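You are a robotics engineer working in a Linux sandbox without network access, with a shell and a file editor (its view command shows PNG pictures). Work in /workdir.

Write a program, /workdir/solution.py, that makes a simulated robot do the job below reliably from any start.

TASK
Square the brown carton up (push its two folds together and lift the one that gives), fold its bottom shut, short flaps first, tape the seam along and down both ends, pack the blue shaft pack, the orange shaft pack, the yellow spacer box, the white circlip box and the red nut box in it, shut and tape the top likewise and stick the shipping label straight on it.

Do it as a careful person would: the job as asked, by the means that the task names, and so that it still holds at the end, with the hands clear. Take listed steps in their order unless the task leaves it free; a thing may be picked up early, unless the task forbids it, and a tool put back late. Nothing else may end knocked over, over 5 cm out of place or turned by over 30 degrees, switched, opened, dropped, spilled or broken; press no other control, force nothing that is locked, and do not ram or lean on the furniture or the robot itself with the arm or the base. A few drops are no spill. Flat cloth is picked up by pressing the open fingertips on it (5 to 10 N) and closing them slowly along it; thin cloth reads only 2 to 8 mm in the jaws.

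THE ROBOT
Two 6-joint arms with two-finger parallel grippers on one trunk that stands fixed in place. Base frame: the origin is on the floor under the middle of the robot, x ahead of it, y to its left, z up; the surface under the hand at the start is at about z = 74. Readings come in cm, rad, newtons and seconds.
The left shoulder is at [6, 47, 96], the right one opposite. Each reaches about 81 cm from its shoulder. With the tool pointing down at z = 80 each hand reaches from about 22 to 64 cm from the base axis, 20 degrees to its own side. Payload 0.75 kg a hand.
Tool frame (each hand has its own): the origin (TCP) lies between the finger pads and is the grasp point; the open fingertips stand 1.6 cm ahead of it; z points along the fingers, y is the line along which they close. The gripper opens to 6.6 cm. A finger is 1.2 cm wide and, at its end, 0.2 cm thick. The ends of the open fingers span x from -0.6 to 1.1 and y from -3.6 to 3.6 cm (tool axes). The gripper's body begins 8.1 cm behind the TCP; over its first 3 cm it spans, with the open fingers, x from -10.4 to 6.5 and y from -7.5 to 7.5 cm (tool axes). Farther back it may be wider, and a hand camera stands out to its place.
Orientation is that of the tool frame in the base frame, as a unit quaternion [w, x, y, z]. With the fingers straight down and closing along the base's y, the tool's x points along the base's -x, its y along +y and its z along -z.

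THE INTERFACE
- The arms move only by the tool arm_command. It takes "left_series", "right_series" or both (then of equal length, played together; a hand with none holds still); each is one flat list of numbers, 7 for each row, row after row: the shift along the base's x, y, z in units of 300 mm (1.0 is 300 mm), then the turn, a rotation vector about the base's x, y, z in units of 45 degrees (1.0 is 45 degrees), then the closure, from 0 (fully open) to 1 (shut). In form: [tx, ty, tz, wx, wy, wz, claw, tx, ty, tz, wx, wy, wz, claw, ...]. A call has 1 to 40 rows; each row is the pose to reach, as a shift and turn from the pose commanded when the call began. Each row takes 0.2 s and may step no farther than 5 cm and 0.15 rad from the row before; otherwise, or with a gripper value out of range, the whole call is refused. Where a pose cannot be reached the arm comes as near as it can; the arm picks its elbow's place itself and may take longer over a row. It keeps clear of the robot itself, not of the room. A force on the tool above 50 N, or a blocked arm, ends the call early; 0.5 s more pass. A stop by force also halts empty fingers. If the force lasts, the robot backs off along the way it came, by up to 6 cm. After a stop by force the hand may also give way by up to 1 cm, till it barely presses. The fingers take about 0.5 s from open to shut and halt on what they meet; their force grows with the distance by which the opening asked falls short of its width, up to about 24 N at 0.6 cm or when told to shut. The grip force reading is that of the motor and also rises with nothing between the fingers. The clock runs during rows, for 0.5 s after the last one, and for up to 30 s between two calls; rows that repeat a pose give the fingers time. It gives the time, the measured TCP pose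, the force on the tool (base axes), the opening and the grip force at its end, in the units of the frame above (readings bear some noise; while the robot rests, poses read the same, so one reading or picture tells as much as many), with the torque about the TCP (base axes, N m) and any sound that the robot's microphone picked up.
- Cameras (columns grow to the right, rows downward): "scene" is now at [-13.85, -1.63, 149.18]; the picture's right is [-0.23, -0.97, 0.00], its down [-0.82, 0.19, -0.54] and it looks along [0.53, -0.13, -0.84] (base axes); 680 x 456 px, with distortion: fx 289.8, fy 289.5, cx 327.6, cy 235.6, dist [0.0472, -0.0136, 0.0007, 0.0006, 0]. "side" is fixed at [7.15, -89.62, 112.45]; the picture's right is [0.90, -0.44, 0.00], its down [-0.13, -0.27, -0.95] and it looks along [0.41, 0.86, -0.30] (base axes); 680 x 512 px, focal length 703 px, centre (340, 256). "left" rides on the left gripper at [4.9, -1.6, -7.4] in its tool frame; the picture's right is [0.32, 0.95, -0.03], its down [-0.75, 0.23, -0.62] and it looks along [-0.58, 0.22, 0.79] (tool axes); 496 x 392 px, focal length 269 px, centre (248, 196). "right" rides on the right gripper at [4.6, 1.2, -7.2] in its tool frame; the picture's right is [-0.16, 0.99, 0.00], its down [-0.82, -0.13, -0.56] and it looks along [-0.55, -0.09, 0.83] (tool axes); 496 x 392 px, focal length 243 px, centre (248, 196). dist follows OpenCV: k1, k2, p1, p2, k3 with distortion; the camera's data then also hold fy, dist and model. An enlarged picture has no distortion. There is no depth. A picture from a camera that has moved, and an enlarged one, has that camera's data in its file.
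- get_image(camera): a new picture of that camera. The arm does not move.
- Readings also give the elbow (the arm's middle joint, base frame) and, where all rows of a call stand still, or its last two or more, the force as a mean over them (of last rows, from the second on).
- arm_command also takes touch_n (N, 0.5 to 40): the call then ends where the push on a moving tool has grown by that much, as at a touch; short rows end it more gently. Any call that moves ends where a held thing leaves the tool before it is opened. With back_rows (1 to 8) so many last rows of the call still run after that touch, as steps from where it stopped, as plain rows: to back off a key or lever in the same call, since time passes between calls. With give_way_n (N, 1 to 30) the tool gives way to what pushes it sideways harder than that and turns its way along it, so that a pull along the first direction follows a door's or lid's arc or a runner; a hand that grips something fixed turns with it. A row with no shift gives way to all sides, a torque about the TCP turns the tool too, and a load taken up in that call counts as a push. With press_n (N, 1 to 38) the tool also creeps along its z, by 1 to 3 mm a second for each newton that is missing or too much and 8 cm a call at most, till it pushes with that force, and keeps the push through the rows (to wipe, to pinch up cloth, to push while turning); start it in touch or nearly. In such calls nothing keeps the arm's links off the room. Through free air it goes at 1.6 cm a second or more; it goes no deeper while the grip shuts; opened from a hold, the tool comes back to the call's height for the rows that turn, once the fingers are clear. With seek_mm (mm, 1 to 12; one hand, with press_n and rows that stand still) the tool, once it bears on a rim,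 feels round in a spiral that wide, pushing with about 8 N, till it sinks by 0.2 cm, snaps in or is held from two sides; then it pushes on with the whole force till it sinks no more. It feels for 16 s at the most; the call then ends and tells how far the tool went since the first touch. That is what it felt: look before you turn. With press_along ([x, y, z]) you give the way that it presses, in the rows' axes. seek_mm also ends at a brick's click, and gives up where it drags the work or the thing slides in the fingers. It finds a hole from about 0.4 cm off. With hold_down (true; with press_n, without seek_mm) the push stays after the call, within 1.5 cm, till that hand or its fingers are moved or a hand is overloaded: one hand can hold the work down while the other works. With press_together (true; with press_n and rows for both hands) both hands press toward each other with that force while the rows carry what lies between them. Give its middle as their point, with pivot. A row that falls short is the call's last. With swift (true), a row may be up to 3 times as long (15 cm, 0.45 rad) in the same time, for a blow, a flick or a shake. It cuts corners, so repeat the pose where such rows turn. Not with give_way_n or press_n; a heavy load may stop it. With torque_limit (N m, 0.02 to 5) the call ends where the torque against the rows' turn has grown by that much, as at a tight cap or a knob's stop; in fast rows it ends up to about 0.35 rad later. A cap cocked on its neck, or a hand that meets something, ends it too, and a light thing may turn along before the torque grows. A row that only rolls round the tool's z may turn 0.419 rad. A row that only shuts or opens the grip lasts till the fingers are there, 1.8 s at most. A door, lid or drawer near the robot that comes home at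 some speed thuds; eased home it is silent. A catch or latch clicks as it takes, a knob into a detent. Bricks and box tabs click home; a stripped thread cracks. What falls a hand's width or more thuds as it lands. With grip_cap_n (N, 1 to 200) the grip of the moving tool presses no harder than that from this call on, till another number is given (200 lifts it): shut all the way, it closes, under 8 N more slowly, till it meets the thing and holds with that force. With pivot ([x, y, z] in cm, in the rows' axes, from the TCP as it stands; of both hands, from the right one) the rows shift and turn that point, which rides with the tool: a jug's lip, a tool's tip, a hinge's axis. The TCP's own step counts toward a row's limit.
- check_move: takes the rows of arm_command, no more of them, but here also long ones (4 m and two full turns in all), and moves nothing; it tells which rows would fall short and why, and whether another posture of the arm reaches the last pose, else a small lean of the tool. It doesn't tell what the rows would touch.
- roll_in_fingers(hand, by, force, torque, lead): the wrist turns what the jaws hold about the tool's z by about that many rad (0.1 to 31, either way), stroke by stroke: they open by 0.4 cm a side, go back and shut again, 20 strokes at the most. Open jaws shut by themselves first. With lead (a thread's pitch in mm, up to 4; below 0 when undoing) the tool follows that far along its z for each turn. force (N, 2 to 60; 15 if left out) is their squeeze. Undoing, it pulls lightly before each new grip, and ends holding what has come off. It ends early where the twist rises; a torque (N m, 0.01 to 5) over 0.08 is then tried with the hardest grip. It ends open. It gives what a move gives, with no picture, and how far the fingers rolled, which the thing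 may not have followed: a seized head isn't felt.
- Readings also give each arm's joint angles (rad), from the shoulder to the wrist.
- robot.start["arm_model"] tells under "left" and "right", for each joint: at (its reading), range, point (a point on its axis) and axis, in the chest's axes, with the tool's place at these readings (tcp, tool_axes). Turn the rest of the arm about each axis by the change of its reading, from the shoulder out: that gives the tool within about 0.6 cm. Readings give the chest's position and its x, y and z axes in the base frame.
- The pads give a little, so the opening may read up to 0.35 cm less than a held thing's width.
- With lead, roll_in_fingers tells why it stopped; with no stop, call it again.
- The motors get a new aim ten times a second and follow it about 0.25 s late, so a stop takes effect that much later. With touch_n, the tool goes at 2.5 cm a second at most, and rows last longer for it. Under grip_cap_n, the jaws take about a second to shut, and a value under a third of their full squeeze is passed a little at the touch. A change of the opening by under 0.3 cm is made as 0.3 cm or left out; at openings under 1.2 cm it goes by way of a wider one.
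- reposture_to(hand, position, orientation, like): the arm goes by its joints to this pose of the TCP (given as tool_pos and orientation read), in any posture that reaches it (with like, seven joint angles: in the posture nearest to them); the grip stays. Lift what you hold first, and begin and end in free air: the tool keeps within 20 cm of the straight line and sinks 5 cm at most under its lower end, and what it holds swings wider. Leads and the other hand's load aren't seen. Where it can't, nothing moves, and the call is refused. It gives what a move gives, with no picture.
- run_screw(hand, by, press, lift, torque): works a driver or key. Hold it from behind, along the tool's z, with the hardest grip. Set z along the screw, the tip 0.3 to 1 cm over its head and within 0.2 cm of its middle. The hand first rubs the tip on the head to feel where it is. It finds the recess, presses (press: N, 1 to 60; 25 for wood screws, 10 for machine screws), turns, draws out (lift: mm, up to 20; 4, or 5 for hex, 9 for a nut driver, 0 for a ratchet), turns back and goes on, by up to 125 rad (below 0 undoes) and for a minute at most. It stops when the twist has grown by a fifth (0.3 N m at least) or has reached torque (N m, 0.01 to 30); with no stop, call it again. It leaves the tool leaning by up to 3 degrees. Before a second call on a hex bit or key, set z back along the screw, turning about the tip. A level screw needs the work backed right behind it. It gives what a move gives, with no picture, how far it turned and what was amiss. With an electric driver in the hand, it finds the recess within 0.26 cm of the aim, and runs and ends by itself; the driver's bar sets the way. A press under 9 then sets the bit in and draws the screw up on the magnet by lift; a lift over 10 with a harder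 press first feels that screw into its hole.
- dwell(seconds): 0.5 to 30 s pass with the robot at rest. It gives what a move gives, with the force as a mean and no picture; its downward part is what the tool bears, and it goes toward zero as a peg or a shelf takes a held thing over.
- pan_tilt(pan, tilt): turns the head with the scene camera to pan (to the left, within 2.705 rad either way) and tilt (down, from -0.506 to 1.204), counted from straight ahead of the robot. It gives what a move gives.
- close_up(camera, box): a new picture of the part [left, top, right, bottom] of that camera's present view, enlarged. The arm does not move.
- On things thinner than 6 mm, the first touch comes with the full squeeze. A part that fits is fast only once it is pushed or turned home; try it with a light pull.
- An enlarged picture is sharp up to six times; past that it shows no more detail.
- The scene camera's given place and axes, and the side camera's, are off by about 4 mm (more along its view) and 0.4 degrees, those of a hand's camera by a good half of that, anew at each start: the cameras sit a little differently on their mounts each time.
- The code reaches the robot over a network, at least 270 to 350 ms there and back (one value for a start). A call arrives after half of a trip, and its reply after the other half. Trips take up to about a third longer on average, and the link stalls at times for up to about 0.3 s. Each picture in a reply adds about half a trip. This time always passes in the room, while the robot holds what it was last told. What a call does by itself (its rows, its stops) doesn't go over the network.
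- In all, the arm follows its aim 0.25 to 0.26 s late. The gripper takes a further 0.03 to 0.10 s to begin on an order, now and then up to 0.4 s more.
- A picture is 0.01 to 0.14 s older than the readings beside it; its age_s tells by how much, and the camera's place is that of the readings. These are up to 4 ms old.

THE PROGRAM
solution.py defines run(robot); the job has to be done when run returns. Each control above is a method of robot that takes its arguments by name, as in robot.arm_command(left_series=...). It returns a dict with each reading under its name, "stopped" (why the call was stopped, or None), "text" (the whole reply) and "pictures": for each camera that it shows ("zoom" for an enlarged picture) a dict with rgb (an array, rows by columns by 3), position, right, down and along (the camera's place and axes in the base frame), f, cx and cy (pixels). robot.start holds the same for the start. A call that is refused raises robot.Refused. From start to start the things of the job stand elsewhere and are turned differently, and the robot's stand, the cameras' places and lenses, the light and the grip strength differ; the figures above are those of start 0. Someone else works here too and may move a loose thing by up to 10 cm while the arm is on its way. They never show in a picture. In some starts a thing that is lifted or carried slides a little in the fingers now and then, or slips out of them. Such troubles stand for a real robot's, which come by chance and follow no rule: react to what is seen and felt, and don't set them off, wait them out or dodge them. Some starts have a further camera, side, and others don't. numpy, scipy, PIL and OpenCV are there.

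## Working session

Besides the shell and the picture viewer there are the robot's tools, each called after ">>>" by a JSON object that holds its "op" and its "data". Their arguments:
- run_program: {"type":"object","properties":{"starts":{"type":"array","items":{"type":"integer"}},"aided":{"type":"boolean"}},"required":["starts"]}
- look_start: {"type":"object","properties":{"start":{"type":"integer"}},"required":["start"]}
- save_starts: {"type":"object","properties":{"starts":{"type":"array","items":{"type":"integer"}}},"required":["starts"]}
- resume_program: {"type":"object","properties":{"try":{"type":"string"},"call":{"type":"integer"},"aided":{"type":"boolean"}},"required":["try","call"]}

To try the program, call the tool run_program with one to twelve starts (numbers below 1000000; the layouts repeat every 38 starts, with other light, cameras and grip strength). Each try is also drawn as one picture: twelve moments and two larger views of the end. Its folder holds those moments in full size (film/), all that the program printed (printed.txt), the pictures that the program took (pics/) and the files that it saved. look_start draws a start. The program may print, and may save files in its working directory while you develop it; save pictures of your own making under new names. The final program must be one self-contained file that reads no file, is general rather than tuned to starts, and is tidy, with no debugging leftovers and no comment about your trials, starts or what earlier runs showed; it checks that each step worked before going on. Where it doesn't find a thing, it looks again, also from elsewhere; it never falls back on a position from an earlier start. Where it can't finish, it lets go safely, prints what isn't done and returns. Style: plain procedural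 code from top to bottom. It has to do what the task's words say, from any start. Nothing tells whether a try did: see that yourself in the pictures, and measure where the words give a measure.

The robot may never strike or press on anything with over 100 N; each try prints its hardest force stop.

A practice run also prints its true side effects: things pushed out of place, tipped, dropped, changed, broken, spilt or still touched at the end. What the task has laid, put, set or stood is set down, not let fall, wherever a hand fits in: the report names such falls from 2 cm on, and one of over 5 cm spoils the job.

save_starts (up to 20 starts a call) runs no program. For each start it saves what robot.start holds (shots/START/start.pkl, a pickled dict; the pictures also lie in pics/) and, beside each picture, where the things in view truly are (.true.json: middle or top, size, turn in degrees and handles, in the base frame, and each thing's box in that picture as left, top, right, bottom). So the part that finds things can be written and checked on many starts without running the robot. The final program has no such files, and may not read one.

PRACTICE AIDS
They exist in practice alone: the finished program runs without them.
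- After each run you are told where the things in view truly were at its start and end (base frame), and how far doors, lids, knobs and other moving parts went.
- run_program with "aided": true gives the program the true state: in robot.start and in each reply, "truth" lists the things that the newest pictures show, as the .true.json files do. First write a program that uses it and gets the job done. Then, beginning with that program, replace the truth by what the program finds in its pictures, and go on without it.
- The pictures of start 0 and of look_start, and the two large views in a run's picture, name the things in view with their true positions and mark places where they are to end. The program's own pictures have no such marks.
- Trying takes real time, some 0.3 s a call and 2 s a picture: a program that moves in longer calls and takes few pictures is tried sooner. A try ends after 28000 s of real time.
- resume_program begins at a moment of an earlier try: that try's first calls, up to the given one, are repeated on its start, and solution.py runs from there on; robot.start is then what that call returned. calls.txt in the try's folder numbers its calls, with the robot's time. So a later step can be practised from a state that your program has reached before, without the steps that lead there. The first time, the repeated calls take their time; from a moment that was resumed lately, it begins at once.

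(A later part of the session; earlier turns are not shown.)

```bash
cd /workdir && ls runs | tail -15 && wc -l prog/*.py && cat prog/h_shut.py
```

```text
102_start1
103_start2
104_start2
105_start0
105_start11
105_start12
105_start13
105_start14
105_start16
105_start25
105_start26
105_start4
105_start6
105_start8
105_start9
   595 prog/a_core.py
    54 prog/b_look.py
   122 prog/c_outline.py
   197 prog/d_things.py
    94 prog/dev.py
   191 prog/e_calibrate.py
   224 prog/f_square.py
   101 prog/g_carry.py
   141 prog/h_shut.py
   142 prog/i_take.py
   201 prog/j_tape.py
    48 prog/k_flip.py
   373 prog/l_pack.py
   108 prog/m_label.py
    65 prog/n_run.py
  2656 total
# ------------------------------------------------------------------ folding the flaps

def on_carton(tip, fingers, opening, hand="right"):
    """A pose that is given in the carton's own frame; for the left hand, turned by half a turn about the carton's middle."""
    middle, axes, _ = things[CARTON]
    axes = axes @ turn(Z, 180 * (hand == "left"))
    return middle + axes @ tip, axes @ fingers, opening


def with_both(pose, rows, **how):
    """Moves both hands through pose(hand, *row) for each of the rows."""
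    move(**how, **{hand: [pose(hand, *row) for row in rows] for hand in HANDS})


def slanted_routes(pose, slants, rows, hands=HANDS):
    """{hand: poses} through pose(hand, slant, *row), at the first of the slants with which that arm has room."""
    def route(hand, slant):
        return [pose(hand, slant, *row) for row in rows]

    return {hand: route(*most_room(hand, [(hand, slant) for slant in slants], route, AT_WORK, 0.3)[1]) for hand in hands}


def behind_short_flap(hand, slant, angle, back=0.0):
    """A pose with both fingertips on the outside of a short flap.

    While it is steep, the pads bear on it high up, so that the carton cannot slip sideways and fold flat between the hands.
    """
    tip = turn(Y, -angle) @ [np.interp(angle, [45, 90], [0.3, 0.7]), 0, np.interp(angle, [55, 90], [6.3, 5])]
    fingers = tool(lean(-X, np.interp(angle, [-20, 0, 22, 45], [slant, 73, 58, slant])), x=-Z)
    return on_carton([END + back, 0, HINGE_HEIGHTS[1]] + tip, fingers, 5.6, hand)


def inside_flap(hand, slant, outward, angle, up=0.0):
    """A pose with the fingertips on the inside of a flap that leans out by this angle."""
    c, s = cos_sin(angle)
    return on_carton(outward * (CARTON_HALF - 0.9 + 6 * s) + (4.9 + 6 * c + up) * Z, tool(lean(-X, slant), x=X), 0, hand)


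def astride_long_flap(hand, roll, opening, up, back=0.0, aside=3.2):
    """A pose with one finger outside a long flap and the other, whose place is given, over the short flap beside it."""
    fingers = turn(Y, 62) @ turn(Z, -roll) @ tool(-Z, x=X)
    return on_carton([END - 4.3 + back, -aside, HINGE_HEIGHTS[1] + up] + opening / 2 * fingers[:, 1], fingers, opening, hand)


def astride_seam(hand, slant, up, opening=5.0, aside=0.0):
    """A pose with a fingertip over each long flap: for the right hand near the middle, for the left one at its end."""
    return on_carton([4 if hand == "right" else 11, -aside, CARTON_HALF[2] + 0.3 + up], tool(lean(-X, slant), x=X), opening, hand)


def bend_flaps_outward(*ways):
    """Bends the short flaps (X) or the long ones (-Y) outward: opposite ones at once, so that the pushes balance."""
    rows = [(ways[0], -30, 5)] + [(way, angle) for way in ways for angle in (-25, 0, 20, 36, 37, 36, 10, -25)] + [(ways[-1], -25, 5)]
    along(come_to_carton(lambda: slanted_routes(inside_flap, (35, 43, 50, 58, 65), rows)), 1, None, step=0.9)


def crease_short_flaps():
    """Folds both short flaps in at once. They spring back half way. A long flap that leans inward would block them."""
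    if max(world["upper flaps"][::2]) > 3.5:
        bend_flaps_outward(-Y)
        see_standing(np.where([1, 0, 1, 0], -10, world["upper flaps"]))
    rows = [(-20, 2.5), (-20, 0.5)] + [(angle,) for angle in (0, 22, 45, 70, 90, 110, 80, 45)] + [(45, 6)]
    routes = come_to_carton(lambda: slanted_routes(behind_short_flap, (50, 44, 56, 38), rows))
    near, _, far, _ = world["upper flaps"]
    along(routes, 1, -3, step=0.8)
    look("scene"); angles("shorts")  # dev
    along(routes, -3, None, step=1.2)
    world["upper flaps"] = (min(near, 3), 55, min(far, 3), 55)


def drawing_over_route(hand):
    """Poses that take a hand astride its long flap: from above or, if that leans inward already, from the end."""
    angle = world["upper flaps"][2 * (hand == "left")]
    if angle > 15:
        rows = [(48, 6.6, up, back) for up, back in ((1.4, 8), (1.2, 4), (1.2, 0))]
    else:
        rows = [(20, 6.6, up, back, 4.6 - 0.11 * np.clip(angle, -25, 3)) for up, back in ((4.3, 7.5), (4.3, 2), (3.2, 0))]
        rows += [(20, 6.6, -0.8), (35, 6.6, -0.3)]
    return [astride_long_flap(hand, *row) for row in rows + [(48, 6.6, 0), (62, 6.6, 0.2), (80, 6.6, 0.3)]]


def draw_long_flaps_over():
    """Each hand holds a short flap down with one finger, and draws a long flap over it with the other."""
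    routes = come_to_carton(lambda: {hand: drawing_over_route(hand) for hand in HANDS})
    along(routes, 1, 4, step=1.2)
    exert(left=-26 * Z, right=-26 * Z)
    along(routes, 4, None, step=1, push={hand: things[CARTON][1] @ [0, -5 * SIDE[hand], -26] for hand in HANDS})
    show("rolled"); look("scene"); angles()  # dev
    for _ in range(3):
        with_both(astride_long_flap, [(80, opening, 0.3) for opening in (6.6, 4.6, 2.2)], step=0.3, hold=3, push=dict.fromkeys(HANDS, -26 * Z))
        show("closed")  # dev
        see_standing((65, 90, 65, 90), (52, 90, 52, 90))
        if world["upper flaps"][2] > 58 and max(reading(hand, "width") for hand in HANDS) < 2.9:
            return
    raise Trouble("the long flaps do not come over the short ones")


def leave_long_flap(hand, opening):
    move(step=0.4, hold=1, push={hand: 0 * Z}, **{hand: [astride_long_flap(hand, 80, opening, 0.35)]})
    move(step=1, **{hand: [astride_long_flap(hand, 80, opening, up, back) for up, back in ((opening / 8.5, 0), (0.8, 4), (1.2, 8))]})


def press_long_flaps_down():
    """The right hand takes both long flaps over from above, and presses them shut once the left hand is out."""
    leave_long_flap("right", 6.6)
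    see_standing((40, 88, 68, 90), (30, 86, 65, 90))
    route = [astride_seam("right", 45, up, 6.6, aside) for up, aside in ((10, 3.5), (6, 3), (5.2, 0), (1.5, -0.2))]
    travel("right", route)
    move(step=0.8, right=route[1:])
    look("scene"); angles("astride"); show("astride", ["right"])  # dev
    leave_long_flap("left", 4.5)
    look("scene"); angles("fork out")  # dev
    move(step=0.5, right=[astride_seam("right", 45, 0.5, 6.6), astride_seam("right", 45, 0, 6.6)])
    exert(right=-12 * Z)
    show("held", ["right"])  # dev
    if pose_now("right")[0][2] > pose_sent("right")[0][2] + 1.2:
        raise Trouble("the flaps do not go down")
    see_shut()


def hold_shut():
    """The left hand's pads hold the long flaps and the carton down."""
    routes = come_to_carton(lambda: slanted_routes(astride_seam, (17, 19, 22, 26, 32), [(4,), (-0.1,)], ["left"]), see_shut)
    along(routes, 1, None, step=0.8)
    exert(left=-22 * Z)
    show("held", ["left"])  # dev


def fold_shut():
    """Folds the short flaps in and the long ones over them. The left hand stays and holds these down."""
    if world["upper flaps"][2] > 72:
        return hold_shut()
    if max(world["upper flaps"][::2]) <= 15:
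        crease_short_flaps()
    draw_long_flaps_over()
    ckpt()  # dev
    press_long_flaps_down()
    hold_shut()
    exert(right=0 * Z)
    move(right=[shifted("right", 5 * Z)])
    park("right")
    see_shut()
```

```bash
cd /workdir && cat prog/a_core.py
```

```text
"""Squares a carton up, shuts and tapes its bottom, packs it, shuts and tapes its top, and labels it.

Lengths are in cm, forces in newtons and angles in degrees, but joint angles in rad.
A hand's pose is (point between the fingertips, tool axes as columns, opening).
A carton's axes are u (along it, toward the right arm), w (across it, away from the robot) and Z.
"""
import contextlib
import functools
import heapq
import itertools
import re

import cv2
import numpy as np
from scipy.optimize import least_squares
from scipy.spatial import cKDTree
from scipy.spatial.transform import Rotation

X, Y, Z = np.eye(3)
FLAT = np.array([1.0, 1.0, 0.0])
CUBE = np.array(list(itertools.product((-1.0, 1.0), repeat=3)))
HANDS = ("left", "right")
OTHER = {"left": "right", "right": "left"}
SIDE = {"left": 1.0, "right": -1.0}

link = {}     # the robot and its latest readings
arms = {}     # for each hand: where it was sent, how it is calibrated and what it holds
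world = {}    # what has been found out about the workplace
things = {}   # where each thing was last seen, as a block: (middle, axes, half sizes)
solids = {}   # what the arms keep clear of: name -> list of blocks


class Trouble(Exception):
    """A step did not work out."""


# ------------------------------------------------------------------ geometry

def unit(v):
    return np.asarray(v, float) / np.linalg.norm(v, axis=-1, keepdims=True)


def length(v):
    return np.linalg.norm(v, axis=-1)


def cos_sin(angle):
    return np.cos(np.radians(angle)), np.sin(np.radians(angle))


def matrix_of(rotation_vector):
    return Rotation.from_rotvec(rotation_vector).as_matrix()


def vector_of(rotation_matrix):
    return Rotation.from_matrix(rotation_matrix).as_rotvec()


def turn(axis, angle):
    return matrix_of(unit(axis) * np.radians(angle))


def angle_between(a, b):
    """Angle in rad between two sets of axes."""
    return np.arccos(np.clip(((a * b).sum((-1, -2)) - 1) / 2, -1, 1))


def heading(yaw):
    return np.array([*cos_sin(yaw), 0.0])


def yaw_of(direction):
    return np.degrees(np.arctan2(direction[1], direction[0]))


def corners_of(middle, axes, half):
    return middle + CUBE * half @ axes.T


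def shift_between(block, other):
    """How far the corner of a block that moves most is from its place in the other."""
    return length(corners_of(*block) - corners_of(*other)).max()


def in_frame(frame, tip, fingers, opening):
    """A pose that is given in the own frame of a thing."""
    return frame[0] + frame[1] @ tip, frame[1] @ fingers, opening


def lean(toward, angle):
    """Straight down, swung toward a level direction."""
    c, s = cos_sin(angle)
    return s * unit(toward) - c * Z


def tool(z, x=None, y=None):
    """Tool axes with the fingers along z and with x or y as near as can be to the one given."""
    z = unit(z)
    x = unit(np.cross(y, z) if x is None else x - z * (z @ x))
    return np.column_stack([x, np.cross(z, x), z])


# ------------------------------------------------------------------ the arms' model

UPPER_ARM, FOREARM, ELBOW_KINK = 30.59, 30.0, 0.196
TCP_TO_TIP = np.array([0.25, 0.0, 1.6])
WRIST_TO_TIP = TCP_TO_TIP + 19.97 * Z
FULL_OPENING = 6.6
JOINT_LOW = np.array([-3.054, -1.815, 0.58, -3.054, -1.832, -3.054])
JOINT_HIGH = np.array([3.054, 1.221, 3.0, 3.054, 2.199, 3.054])
JOINT_STIFFNESS = np.array([200.0, 250.0, 420.0, 110.0, 200.0, 20.0])
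LOAD_FRICTION = np.array([0, 0.52, 0, 0, 0, 0])
AS_BUILT = np.zeros(11)   # a calibration: six joint offsets, the shoulder's shift and its tilt

# Balls (x, y, z from the fingertips, radius) that fill a finger and the rest of the hand.
FINGER_BALLS = np.array([[0, 0.2, -0.4, 0.45], [0, 0.6, -2.6, 1.0], [-0.2, 1.1, -5.2, 1.7], [-0.2, 1.2, -7.8, 2.2]])
HAND_BALLS = np.array([[x, y, -11.0, 1.35] for x in (-2.2, 1.8) for y in (-6.2, -4.1, -1.6, 1.6, 4.1, 6.2)] + [[-0.2, y, -11.0, 1.35] for y in (-6.2, 6.2)]
                      + [[4.6, -1.2, -9.6, 1.6], [4.6, 1.2, -9.6, 1.6], [-9.3, 0, -13.2, 3.0], [-4.5, 0, -15.5, 3.0],
                         [0, 0, -14.5, 3.3], [0, 0, -18.0, 3.3], [0, 0, -21.6, 3.5]])
FOREARM_BALLS = np.array([[0.22, 5.0], [0.45, 3.5], [0.65, 3.0], [0.82, 3.0], [1.0, 4.0]])   # share of the way to the elbow, radius


def shoulder(hand):
    return np.array([6.0, 47.0 * SIDE[hand], 96.0])


def joint_turn(axis, angles):
    i, j = (axis + 1) % 3, (axis + 2) % 3
    m = np.zeros(np.shape(angles) + (3, 3))
    m[..., axis, axis] = 1
    m[..., i, i] = m[..., j, j] = np.cos(angles)
    m[..., j, i] = np.sin(angles)
    m[..., i, j] = -m[..., j, i]
    return m


def arm_points(hand, joints, calibration=None):
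    """Fingertip point, tool axes, wrist and elbow for one posture or for rows of postures."""
    cal = arms[hand]["calibration"] if calibration is None else calibration
    q = np.moveaxis(joints + cal[:6], -1, 0)
    waist = matrix_of([cal[9], cal[10], 0]) @ joint_turn(2, -SIDE[hand] * q[0])
    elbow = shoulder(hand) + cal[6:9] + (waist @ joint_turn(1, q[1] + ELBOW_KINK))[..., 2] * UPPER_ARM
    forearm = waist @ joint_turn(1, q[1] + q[2])
    wrist = elbow + forearm[..., 2] * FOREARM
    axes = forearm @ joint_turn(2, -SIDE[hand] * q[3]) @ joint_turn(1, q[4]) @ joint_turn(2, -SIDE[hand] * q[5])
    return wrist + axes @ WRIST_TO_TIP, axes, wrist, elbow


def postures_for(hand, tips, axes):
    """Both wrist postures for each of n poses (n, 2, 6); too far a pose gives a straight elbow."""
    cal, sign = arms[hand]["calibration"], -SIDE[hand]
    base = matrix_of([cal[9], cal[10], 0])
    out = (tips - axes @ WRIST_TO_TIP - shoulder(hand) - cal[6:9]) @ base
    reach = np.clip(length(out), 1.0, UPPER_ARM + FOREARM - 1e-6)
    azimuth, slope = np.arctan2(out[:, 1], out[:, 0]), np.arctan2(length(out[:, :2]), out[:, 2])
    upper = slope - np.arccos((UPPER_ARM ** 2 + reach ** 2 - FOREARM ** 2) / (2 * UPPER_ARM * reach)) - ELBOW_KINK
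    fore = slope + np.arccos((FOREARM ** 2 + reach ** 2 - UPPER_ARM ** 2) / (2 * FOREARM * reach))
    m = np.swapaxes(base @ joint_turn(2, azimuth) @ joint_turn(1, fore), 1, 2) @ axes
    both = [[sign * azimuth, upper, fore - upper, sign * np.arctan2(flip * m[:, 1, 2], flip * m[:, 0, 2]),
             flip * np.arccos(np.clip(m[:, 2, 2], -1, 1)), sign * np.arctan2(flip * m[:, 2, 1], -flip * m[:, 2, 0])]
            for flip in (1, -1)]
    return (np.moveaxis(np.array(both), -1, 0) - cal[:6] + np.pi) % (2 * np.pi) - np.pi


def joint_margin(joints):
    return np.minimum(joints - JOINT_LOW, JOINT_HIGH - joints).min(-1)


def point_rates(hand, joints, offset):
    """A point that rides on the tool, and how far it goes per rad of each joint (n, 3, 6)."""
    tips, axes = arm_points(hand, joints[:, None] + 1e-5 * np.eye(7, 6))[:2]
    points = tips + axes @ offset
    return points[:, 6], np.swapaxes(points[:, :6] - points[:, 6:], 1, 2) / 1e-5


def arm_balls(hand, joints, opening, loaded=True):
    """Middles (n, k, 3) and radii (k) of balls that fill the hand, what it holds and the forearm."""
    tips, axes, wrist, elbow = arm_points(hand, joints)
    balls = np.vstack([FINGER_BALLS, FINGER_BALLS * [1, -1, 1, 1], HAND_BALLS] + [arms[hand]["load"]] * loaded)
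    spread = np.outer(np.r_[[0.5] * 4, [-0.5] * 4, np.zeros(len(balls) - 8)], Y)
    on_hand = tips[:, None] + (balls[:, :3] + np.reshape(opening, (-1, 1, 1)) * spread) @ np.swapaxes(axes, 1, 2)
    on_forearm = wrist[:, None] + FOREARM_BALLS[:, :1] * (elbow - wrist)[:, None]
    return np.concatenate([on_hand, on_forearm], 1), np.r_[balls[:, 3], FOREARM_BALLS[:, 1]]


def gap_to(points, blocks):
    """How far each point is from the nearest of the blocks; below zero inside."""
    if not blocks:
        return np.full(np.shape(points)[:-1], np.inf)
    middles, axes, halves = (np.array(part, float) for part in zip(*blocks))
    beyond = np.abs(np.swapaxes(axes, 1, 2) @ (np.reshape(points, (-1, 3)).T - middles[..., None])) - halves[..., None]
    return (np.sqrt((np.maximum(beyond, 0) ** 2).sum(1)) + np.minimum(beyond.max(1), 0)).min(0).reshape(np.shape(points)[:-1])


def all_but(*names):
    return [block for name in solids if name not in names for block in solids[name]]


def strength_to_spare(hand, tips, axes, weight):
    """How many kg cm more the shoulder could raise."""
    tips = tips - shoulder(hand)
    wrist = tips - axes @ WRIST_TO_TIP
    elbow_out = length(wrist * FLAT) / 2 - wrist[..., 2] * np.sqrt(np.abs((UPPER_ARM / length(wrist)) ** 2 - 0.25))
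    return arms[hand]["strength"] - 0.83 * elbow_out - length((0.89 * wrist + (0.36 + 0.136 * weight) * tips) * FLAT)


def clearance(hand, joints, opening, ignore=()):
    """For each posture, the least gap between the arm and the table, the robot and all solids."""
    points, radii = arm_balls(hand, joints, opening)
    x, y, z = np.moveaxis(points, -1, 0)
    platform = np.hypot(np.maximum(x - 18, 0), np.maximum(z - 83.5, 0))
    turrets = np.hypot(np.maximum(np.hypot(x - 6, np.abs(y) - 47) - 8.7, 0), np.maximum(z - 98, 0))
    gaps = [platform - 1.2, turrets - 1.2, gap_to(points, all_but(*ignore))]
    if "table" not in ignore:
        gaps.append(z - world["table"])
    if OTHER[hand] not in ignore:
        other = arms[OTHER[hand]]
        others, other_radii = arm_balls(OTHER[hand], other["joints"][None], other["opening"])
        squares = (points ** 2).sum(-1)[..., None] + (others[0] ** 2).sum(-1) - 2 * points @ others[0].T
        gaps.append((np.sqrt(np.abs(squares)) - other_radii).min(-1))
    return (np.min(gaps, 0) - radii).min(-1)


def strength_along(hand, joints):
    """The least strength that the shoulder has to spare wherever it rises on a way. Its friction helps it to hold and to lower far more."""
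    rising = joints[1:][np.diff(joints[:, 1]) < -0.002]
    return strength_to_spare(hand, *arm_points(hand, rising)[:2], arms[hand]["weight"]).min(initial=99)


# ------------------------------------------------------------------ talking to the robot

def ask(control, **arguments):
    try:
        reply = getattr(link["robot"], control)(**arguments)
    except link["robot"].Refused as refusal:
        note("REFUSED", control, str(refusal))  # dev
        raise Trouble(str(refusal)) from refusal
    dev_reply(control, reply)  # dev
    if "left_tool_pos" in reply:
        link["readings"] = {key: value for key, value in reply.items() if key.startswith(HANDS)}
    return reply


def reading(hand, name):
    return np.array(link["readings"][f"{hand}_{name}"], float)


def joints_now(hand):
    return np.delete(reading(hand, "joint angles"), 2)


def pose_now(hand):
    return arm_points(hand, joints_now(hand))[:2]


def pose_sent(hand):
    return (*arm_points(hand, arms[hand]["joints"])[:2], arms[hand]["opening"])


def as_command(hand, joints):
    """The TCP pose that the robot has to be told in order to aim its motors at these joint angles."""
    tips, axes = arm_points(hand, joints, AS_BUILT)[:2]
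    return tips - axes @ TCP_TO_TIP, axes


def joint_lag(hand, joints, way):
    """How far weight and friction leave each joint from its aim, by the way (-1 to 1) that it last turned."""
    levers = -point_rates(hand, np.atleast_2d(joints), -15 * Z)[1][:, 2].reshape(joints.shape)
    falling = [3.5, 4.2, 11.6, 5.7, 6.4, 3.3] + levers * [0, 0.86, 0.12, 1.3, 0.6, 0]
    rising = [-3.9, -9.3, -7.7, -4.4, -4.6, -4.3] + levers * [0, 0.27, 0.13, 1.2, 0.5, 0]
    return (falling * (1 - way) + rising * (1 + way)) / 2000


def restate_command(hand):
    """Makes the commanded pose known exactly, as it is not after a stop, and tells whether that worked."""
    arm = arms[hand]
    aim = arm["joints"] - joint_lag(hand, arm["joints"], arm["way"])
    point, axes = as_command(hand, aim)
    try:
        reply = ask("reposture_to", hand=hand, position=point.tolist(), like=np.insert(aim, 2, 0).tolist(),
                    orientation=np.roll(Rotation.from_matrix(axes).as_quat(), 1).tolist())
    except Trouble:
        return False
    arm.update(aim=aim, exact=True)
    if reply["stopped"]:
        for each in HANDS:
            take_stock(each)
    return arm["exact"]


def take_stock(hand):
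    """After a stop both arms are told to stay where they are."""
    joints, way = joints_now(hand), np.zeros(6)
    arms[hand].update(joints=joints, way=way, push=np.zeros(3), exact=False, aim=joints - joint_lag(hand, joints, way))


def between(rows, places):
    """Rows read off at fractional row numbers."""
    low = np.minimum(places.astype(int), len(rows) - 2)
    share = (places - low).reshape((-1,) + (1,) * (rows.ndim - 1))
    return rows[low] * (1 - share) + rows[low + 1] * share


def split_steps(sizes):
    """Fractional row numbers that cut each step into as many parts as its size asks for."""
    return np.concatenate([[0.0]] + [k + np.arange(1, n + 1) / n for k, n in enumerate(sizes.astype(int) + 1)])


def keep_point_straight(hand, joints, places):
    """In-between postures whose first three joints keep the hand's working point on its straight line."""
    offset = arms[hand]["working point"]
    wanted = between(point_rates(hand, joints, offset)[0], places)
    joints = between(joints, places)
    for _ in range(5):
        points, rates = point_rates(hand, joints, offset)
        rates_t = np.swapaxes(rates[..., :3], 1, 2)
        joints[:, :3] += np.linalg.solve(rates_t @ rates[..., :3] + np.eye(3), rates_t @ (wanted - points)[..., None])[..., 0]
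    return joints


def motor_rows(hand, joints, openings, push):
    """Rows of: motor aims, joints, ways of turning, push and opening."""
    arm = arms[hand]
    ways = [arm["way"]]
    for change in np.diff(joints, axis=0):
        ways.append(np.clip(ways[-1] + change / 0.003, -1, 1))
    pushes = np.linspace(arm["push"], arm["push"] if push is None else push, len(joints))
    torques = arm["weight"] * point_rates(hand, joints, arm["weight point"])[1][:, 2] * (1 - LOAD_FRICTION * ways)
    torques += np.einsum("ni,nij->nj", pushes, point_rates(hand, joints, arm["working point"])[1])
    bend = torques / 100 / JOINT_STIFFNESS
    return np.column_stack([joints - joint_lag(hand, joints, np.array(ways)) + bend, joints, ways, pushes, openings])


def as_series(hand, rows):
    """Motor rows as the robot wants them: shifts and turns from the present command, and closures."""
    (point, start), (points, axes) = as_command(hand, arms[hand]["aim"]), as_command(hand, rows[:, :6])
    return np.column_stack([(points - point) / 30, vector_of(axes @ start.T) / (np.pi / 4), np.clip(1 - rows[:, 21] / FULL_OPENING, 0, 1)])


def follow(paths, push=None, **options):
    """Takes the arms along {hand: (rows of joints, openings)}, which begin where they stand.

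    push is {hand: force}: what the hand is to exert by the end, and from then on.
    """
    places = split_steps(np.max([np.abs(np.diff(joints, axis=0)).max(1) for joints, _ in paths.values()], 0) / 0.13)
    rows = {hand: motor_rows(hand, keep_point_straight(hand, joints, places), between(openings, places), (push or {}).get(hand))
            for hand, (joints, openings) in paths.items()}
    sizes = []
    for hand in paths:
        rows[hand][0, :6] = arms[hand]["aim"]
        points, axes = as_command(hand, rows[hand][:, :6])
        sizes += [length(np.diff(points, axis=0)) / 4.6, angle_between(axes[1:], axes[:-1]) / 0.14]
    places = split_steps(np.max(sizes, 0))[1:]
    rows = {hand: between(rows[hand], places) for hand in paths}
    done = 0
    while done < len(places):
        tables = {hand: as_series(hand, rows[hand][done:done + 40]) for hand in paths}
        within_half_turn = np.all([length(table[:, 3:6]) < 3.7 for table in tables.values()], 0)
        count = int(np.append(within_half_turn, False).argmin())
        reply = ask("arm_command", **{f"{hand}_series": tables[hand][:count].ravel().tolist() for hand in paths}, **options)
        stop = reply["stopped"] or " ".join(re.findall(r"\w+ hand out of reach.*", reply["text"]))
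        nearest = sum(np.abs(rows[hand][done:done + count, 6:12] - joints_now(hand)).sum(1) for hand in paths).argmin()
        count = min([count] + [max(int(row), nearest + 1) for row in re.findall(r"in row (\d+)", stop)])
        done += count
        for hand in paths:
            row = rows[hand][done - 1]
            arms[hand].update(aim=row[:6], joints=row[6:12], way=row[12:18], push=row[18:21], opening=row[21])
            dev_moved(hand, row, stop, options)  # dev
        if stop:
            return go_on_after(stop, {hand: rows[hand][done - 1:] for hand in paths}, options)


def go_on_after(stop, rows, options):
    """Takes up the remaining rows after a harmless stop: a wrist hangs in its stretched posture, or a flap has left the fingers.

    After any other, only a hand that had no part in it takes up its push again.
    """
    named, sent = [hand for hand in HANDS if f"{hand} hand" in stop], {hand: dict(arms[hand]) for hand in HANDS}
    if "out of reach" in stop:
        failed = reset = [hand for hand in named if abs(joints_now(hand)[4]) > 0.15 or not restate_command(hand)]
    else:
        failed, reset = [hand for hand in named if "left the tool" not in stop or arms[hand]["holds"]], HANDS
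    for hand in reset:
        take_stock(hand)
    if resumed := [hand for hand in reset if not failed or hand not in (*rows, *failed)]:
        follow({hand: (np.array([arms[hand]["joints"], sent[hand]["joints"]]), np.full(2, sent[hand]["opening"])) for hand in resumed},
               {hand: sent[hand]["push"] for hand in resumed})
    if failed:
        raise Trouble(stop)
    if paths := {hand: (rest[:, 6:12], rest[:, 21]) for hand, rest in rows.items() if len(rest) > 1}:
        follow(paths, {hand: rest[-1, 18:21] for hand, rest in rows.items()}, **options)


# ------------------------------------------------------------------ moving

def waypoints(routes, step=2.0, swing=7.0):
    """Cuts {hand: poses} into equally many short steps: {hand: (points, axes, openings)}."""
    counts = [max(max(length(poses[k + 1][0] - poses[k][0]) / step, np.degrees(angle_between(poses[k + 1][1], poses[k][1])) / swing)
                  for poses in routes.values()) for k in range(len(next(iter(routes.values()))) - 1)]
    places = split_steps(np.array(counts) * 0.999)
    low = np.minimum(places.astype(int), len(counts) - 1)
    cut = {}
    for hand, poses in routes.items():
        points, axes, openings = (np.array(part, float) for part in zip(*poses))
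        turns = vector_of(axes[1:] @ np.swapaxes(axes[:-1], 1, 2))
        cut[hand] = (between(points, places), matrix_of(turns[low] * (places - low)[:, None]) @ axes[low], between(openings, places))
    return cut


def joint_path(hand, points, axes, start=None, slack=6.0):
    """The smoothest rows of joints through the waypoints, or None.

    The wrist may change over to its other posture where that turns the tool off its course by less than slack.
    """
    options = postures_for(hand, points, axes)
    margins = joint_margin(options)
    unfit = np.where(margins < 0.015, np.inf, np.maximum(0.15 - margins, 0))
    if np.isinf(unfit[1:].min(1)).any():
        return None
    before, after = options[:-1, :, None], options[1:, None]
    halfway = arm_points(hand, (before + after) / 2)[1]
    off = np.degrees(angle_between(halfway, axes[:-1, None, None]) + angle_between(halfway, axes[1:, None, None])
                     - angle_between(axes[:-1], axes[1:])[:, None, None]) / 2
    steps = np.where(off > slack, np.inf, np.abs(after - before).sum(-1) + 0.2 * off)
    if start is None:
        total = unfit[0] + 0.2 * np.abs(options[0] - arms[hand]["joints"]).sum(-1)
    else:
        total = np.where(np.arange(2) == np.abs(options[0] - start).sum(-1).argmin(), 0.0, np.inf)
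    came_from = []
    for k in range(len(steps)):
        sums = total[:, None] + steps[k]
        came_from.append(sums.argmin(0))
        total = sums.min(0) + unfit[k + 1]
    if np.isinf(total.min()):
        return None
    choices = [total.argmin()]
    for origin in came_from[::-1]:
        choices.append(origin[choices[-1]])
    joints = options[np.arange(len(options)), choices[::-1]]
    if start is not None:
        joints[0] = start
    return joints


def room_along(hand, poses, ignore=(), slack=6.0):
    """The least gap that the arm would have, to things or to its joints' ends, on straight lines through the poses; -99 if it cannot follow them."""
    points, axes, openings = waypoints({hand: poses + poses[-1:]}, 3.0, 10.0)[hand]
    joints = joint_path(hand, points, axes, slack=slack)
    return -99.0 if joints is None else np.minimum(clearance(hand, joints, openings, ignore), 12 * joint_margin(joints) - 0.5).min()


def most_room(hand, options, route, ignore=(), enough=1.5):
    """The first of the options whose route(*option) leaves the arm enough room, or else the one that leaves most: (room, option)."""
    rooms = []
    for option in options:
        rooms.append((room_along(hand, route(*option), ignore), option))
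        if rooms[-1][0] >= enough:
            break
    return max(rooms, key=lambda pair: pair[0])


def roomiest(hand, options, route, ignore=()):
    room, option = most_room(hand, options, route, ignore)
    note("roomiest", hand, room, option)  # dev
    if room < -1:
        raise Trouble(f"the {hand} hand has no room")
    return option


def eased_path(hand, points, axes, start, slack):
    """Rows of joints through the waypoints. Where the arm does not quite reach, the tool leans or rolls by a few degrees."""
    across = unit(np.cross(points - shoulder(hand), Z))
    eased = np.array([matrix_of(np.radians(angle) * axis) @ axes
                      for angle in sorted(np.arange(-8, 8.1, 0.5), key=abs) for axis in (across, axes[..., 2])])
    margins = np.array([joint_margin(postures_for(hand, points, each)) for each in eased])
    for leeway, postures in itertools.product((slack, 2.5 * slack), ([0, 1], [0], [1])):
        least = np.argmax(margins[..., postures].max(-1) > 0.02, 0)
        joints = joint_path(hand, points, eased[least, np.arange(len(points))], start, leeway)
        if joints is not None:
            if leeway > slack or least[1:].any(): note("EASED", hand, leeway, postures, least.max() / 8)  # dev
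            return joints
    dev_unreachable(hand, (points, axes))  # dev
    raise Trouble(f"the {hand} arm does not reach")


def move(step=2.0, swing=7.0, hold=0, slack=6.0, push=None, options=None, **goals):
    """Straight moves of one hand or both through lists of poses, step cm and swing degrees to a row at most."""
    routes = {hand: [pose_sent(hand)] + poses for hand, poses in goals.items()}
    longest = max(map(len, routes.values())) + hold
    cut = waypoints({hand: poses + poses[-1:] * (longest - len(poses)) for hand, poses in routes.items()}, step, swing)
    paths = {hand: (eased_path(hand, points, axes, arms[hand]["joints"], slack), openings) for hand, (points, axes, openings) in cut.items()}
    follow(paths, push, **(options or {}))


def shifted(hand, shift, opening=None):
    """The pose that a hand was sent to, shifted."""
    point, axes, present = pose_sent(hand)
    return point + shift, axes, present if opening is None else opening


def withdraw(hand, far):
    """Moves a hand up and out, by the way that leaves it most room."""
    back = -pose_sent(hand)[1][:, 2]
    ways = [unit(way) for way in (back + Z, Z, back + 0.2 * Z, Z + 0.5 * X, Z + unit(shoulder(hand) - pose_sent(hand)[0]))]
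    way = max(ways, key=lambda way: sum(min(room_along(hand, [shifted(hand, gone * way)]), gone / 2) for gone in np.linspace(1, far, 4)))
    move(step=1, **{hand: [shifted(hand, far * way)]})


def set_jaws(opening, hands, squeeze=200):
    rows = 5 if squeeze < 24 else 3
    move(hold=rows, options={"grip_cap_n": squeeze}, **{hand: [shifted(hand, 0, opening)] for hand in hands})


def exert(**pushes):
    """Lets hands that touch something push on it with these forces."""
    move(hold=4, push=pushes, **{hand: [pose_sent(hand)] for hand in pushes})


def joint_line(corners, step):
    corners = np.array(corners)
    return between(corners, split_steps(np.abs(np.diff(corners, axis=0) * [1.5, 1.5, 1.2, 1, 1, 1]).max(1) / step))


def raised(hand, joints, up, back):
    """A posture with the wrist higher and nearer to the shoulder, and the hand turned much as before."""
    tip, axes, wrist, _ = arm_points(hand, joints)
    options = postures_for(hand, (tip + up * Z - back * unit((wrist - shoulder(hand)) * FLAT))[None], axes[None])[0]
    return np.clip(options[np.abs(options - joints).sum(1).argmin()], JOINT_LOW + 0.05, JOINT_HIGH - 0.05)


def travel_to_posture(hand, goal, opening):
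    """Goes through free air to a posture, by way of one or two higher ones where something is in between."""
    arm = arms[hand]
    start, widest = arm["joints"], max(opening, arm["opening"])
    if np.allclose(start, goal, atol=1e-3) and opening == arm["opening"]:
        return
    ends = clearance(hand, np.array([start, goal]), widest)
    if not arm["exact"] and ends[0] > 2.5:
        restate_command(hand)
    chance = np.random.default_rng(0)
    candidates = [[start, goal]]
    for size in np.linspace(6, 30, 150):
        first, second = (raised(hand, end, *chance.uniform([0, -0.3], 1) * size) for end in (start, goal))
        middle = raised(hand, start + (goal - start) * chance.uniform(0, 1, 6), *chance.uniform([0, -0.5], 1) * size)
        candidates += [[start, middle, goal], [start, first, second, goal], [start, first, middle, second, goal]]
    candidates.sort(key=lambda corners: np.abs(np.diff(corners, axis=0)).max(1).sum())

    def keeps_clear(joints):
        gone = np.r_[0, np.cumsum(np.abs(np.diff(joints, axis=0)).max(1))]
        near_ends = np.minimum(ends[0] + 4 * gone, ends[1] + 4 * (gone[-1] - gone))
        return (clearance(hand, joints, widest) >= np.minimum(wanted, near_ends - dip)).all()

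    for wanted, dip, strength in ((2.4, 0.2, 0), (1.2, 0.2, -3), (0.6, 0.9, -5.4)):
        for corners in candidates:
            joints = joint_line(corners, 0.12)
            if keeps_clear(joints) and keeps_clear(joint_line(corners, 0.025)) and (not arm["weight"] or strength_along(hand, joints) > strength):
                gaps, strides = clearance(hand, joints, widest), length(np.diff(arm_points(hand, joints)[0], axis=0))
                joints = between(joints, split_steps(strides / np.maximum(np.minimum(gaps[:-1], gaps[1:]) / 2, 1.5)))
                openings = np.interp(np.arange(len(joints)), [0, min(4, len(joints) - 1)], [arm["opening"], opening])
                follow({hand: (joints, openings)})
                if not arm["exact"] or np.abs(joints_now(hand) - goal).max() > (0.5 if arm["weight"] else 0.07):
                    restate_command(hand)
                return
    note("no way", hand, start, goal, ends)  # dev
    raise Trouble(f"the {hand} arm finds no free way")


def travel(hand, poses, slack=6.0):
    """Goes through free air to the first pose, in a posture from which the others can be followed."""
    points, axes, _ = waypoints({hand: poses + poses[-1:]}, 3.0, 10.0)[hand]
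    travel_to_posture(hand, eased_path(hand, points, axes, None, slack)[0], poses[0][2])


def park(hand):
    """Takes an arm out of the scene camera's view of the table."""
    travel_to_posture(hand, np.array([-0.25, -0.5, 1.75, 0.0, 1.3, 0.0]), arms[hand]["opening"])


def let_go_of_load(hand):
    arms[hand].update({"holds": None, "load": np.zeros((0, 4)), "working point": np.zeros(3), "weight point": np.zeros(3), "weight": 0.0})


def wake_up(robot):
    for table in (link, arms, world, things, solids):
        table.clear()
    link.update(robot=robot, readings={key: value for key, value in robot.start.items() if key.startswith(HANDS)})
    world.update({"table": 74.0, "table felt": False, "camera": np.zeros(6), "casts": {}, "packed": {}, "corner angle": 2.0,
                  "upper flaps": OPEN, "lower flaps": OPEN})
    for hand in HANDS:
        arms[hand] = {"calibration": AS_BUILT, "opening": FULL_OPENING, "strength": 126.0}
        let_go_of_load(hand)
        take_stock(hand)
        restate_command(hand)
    for hand in HANDS:
        park(hand)
```

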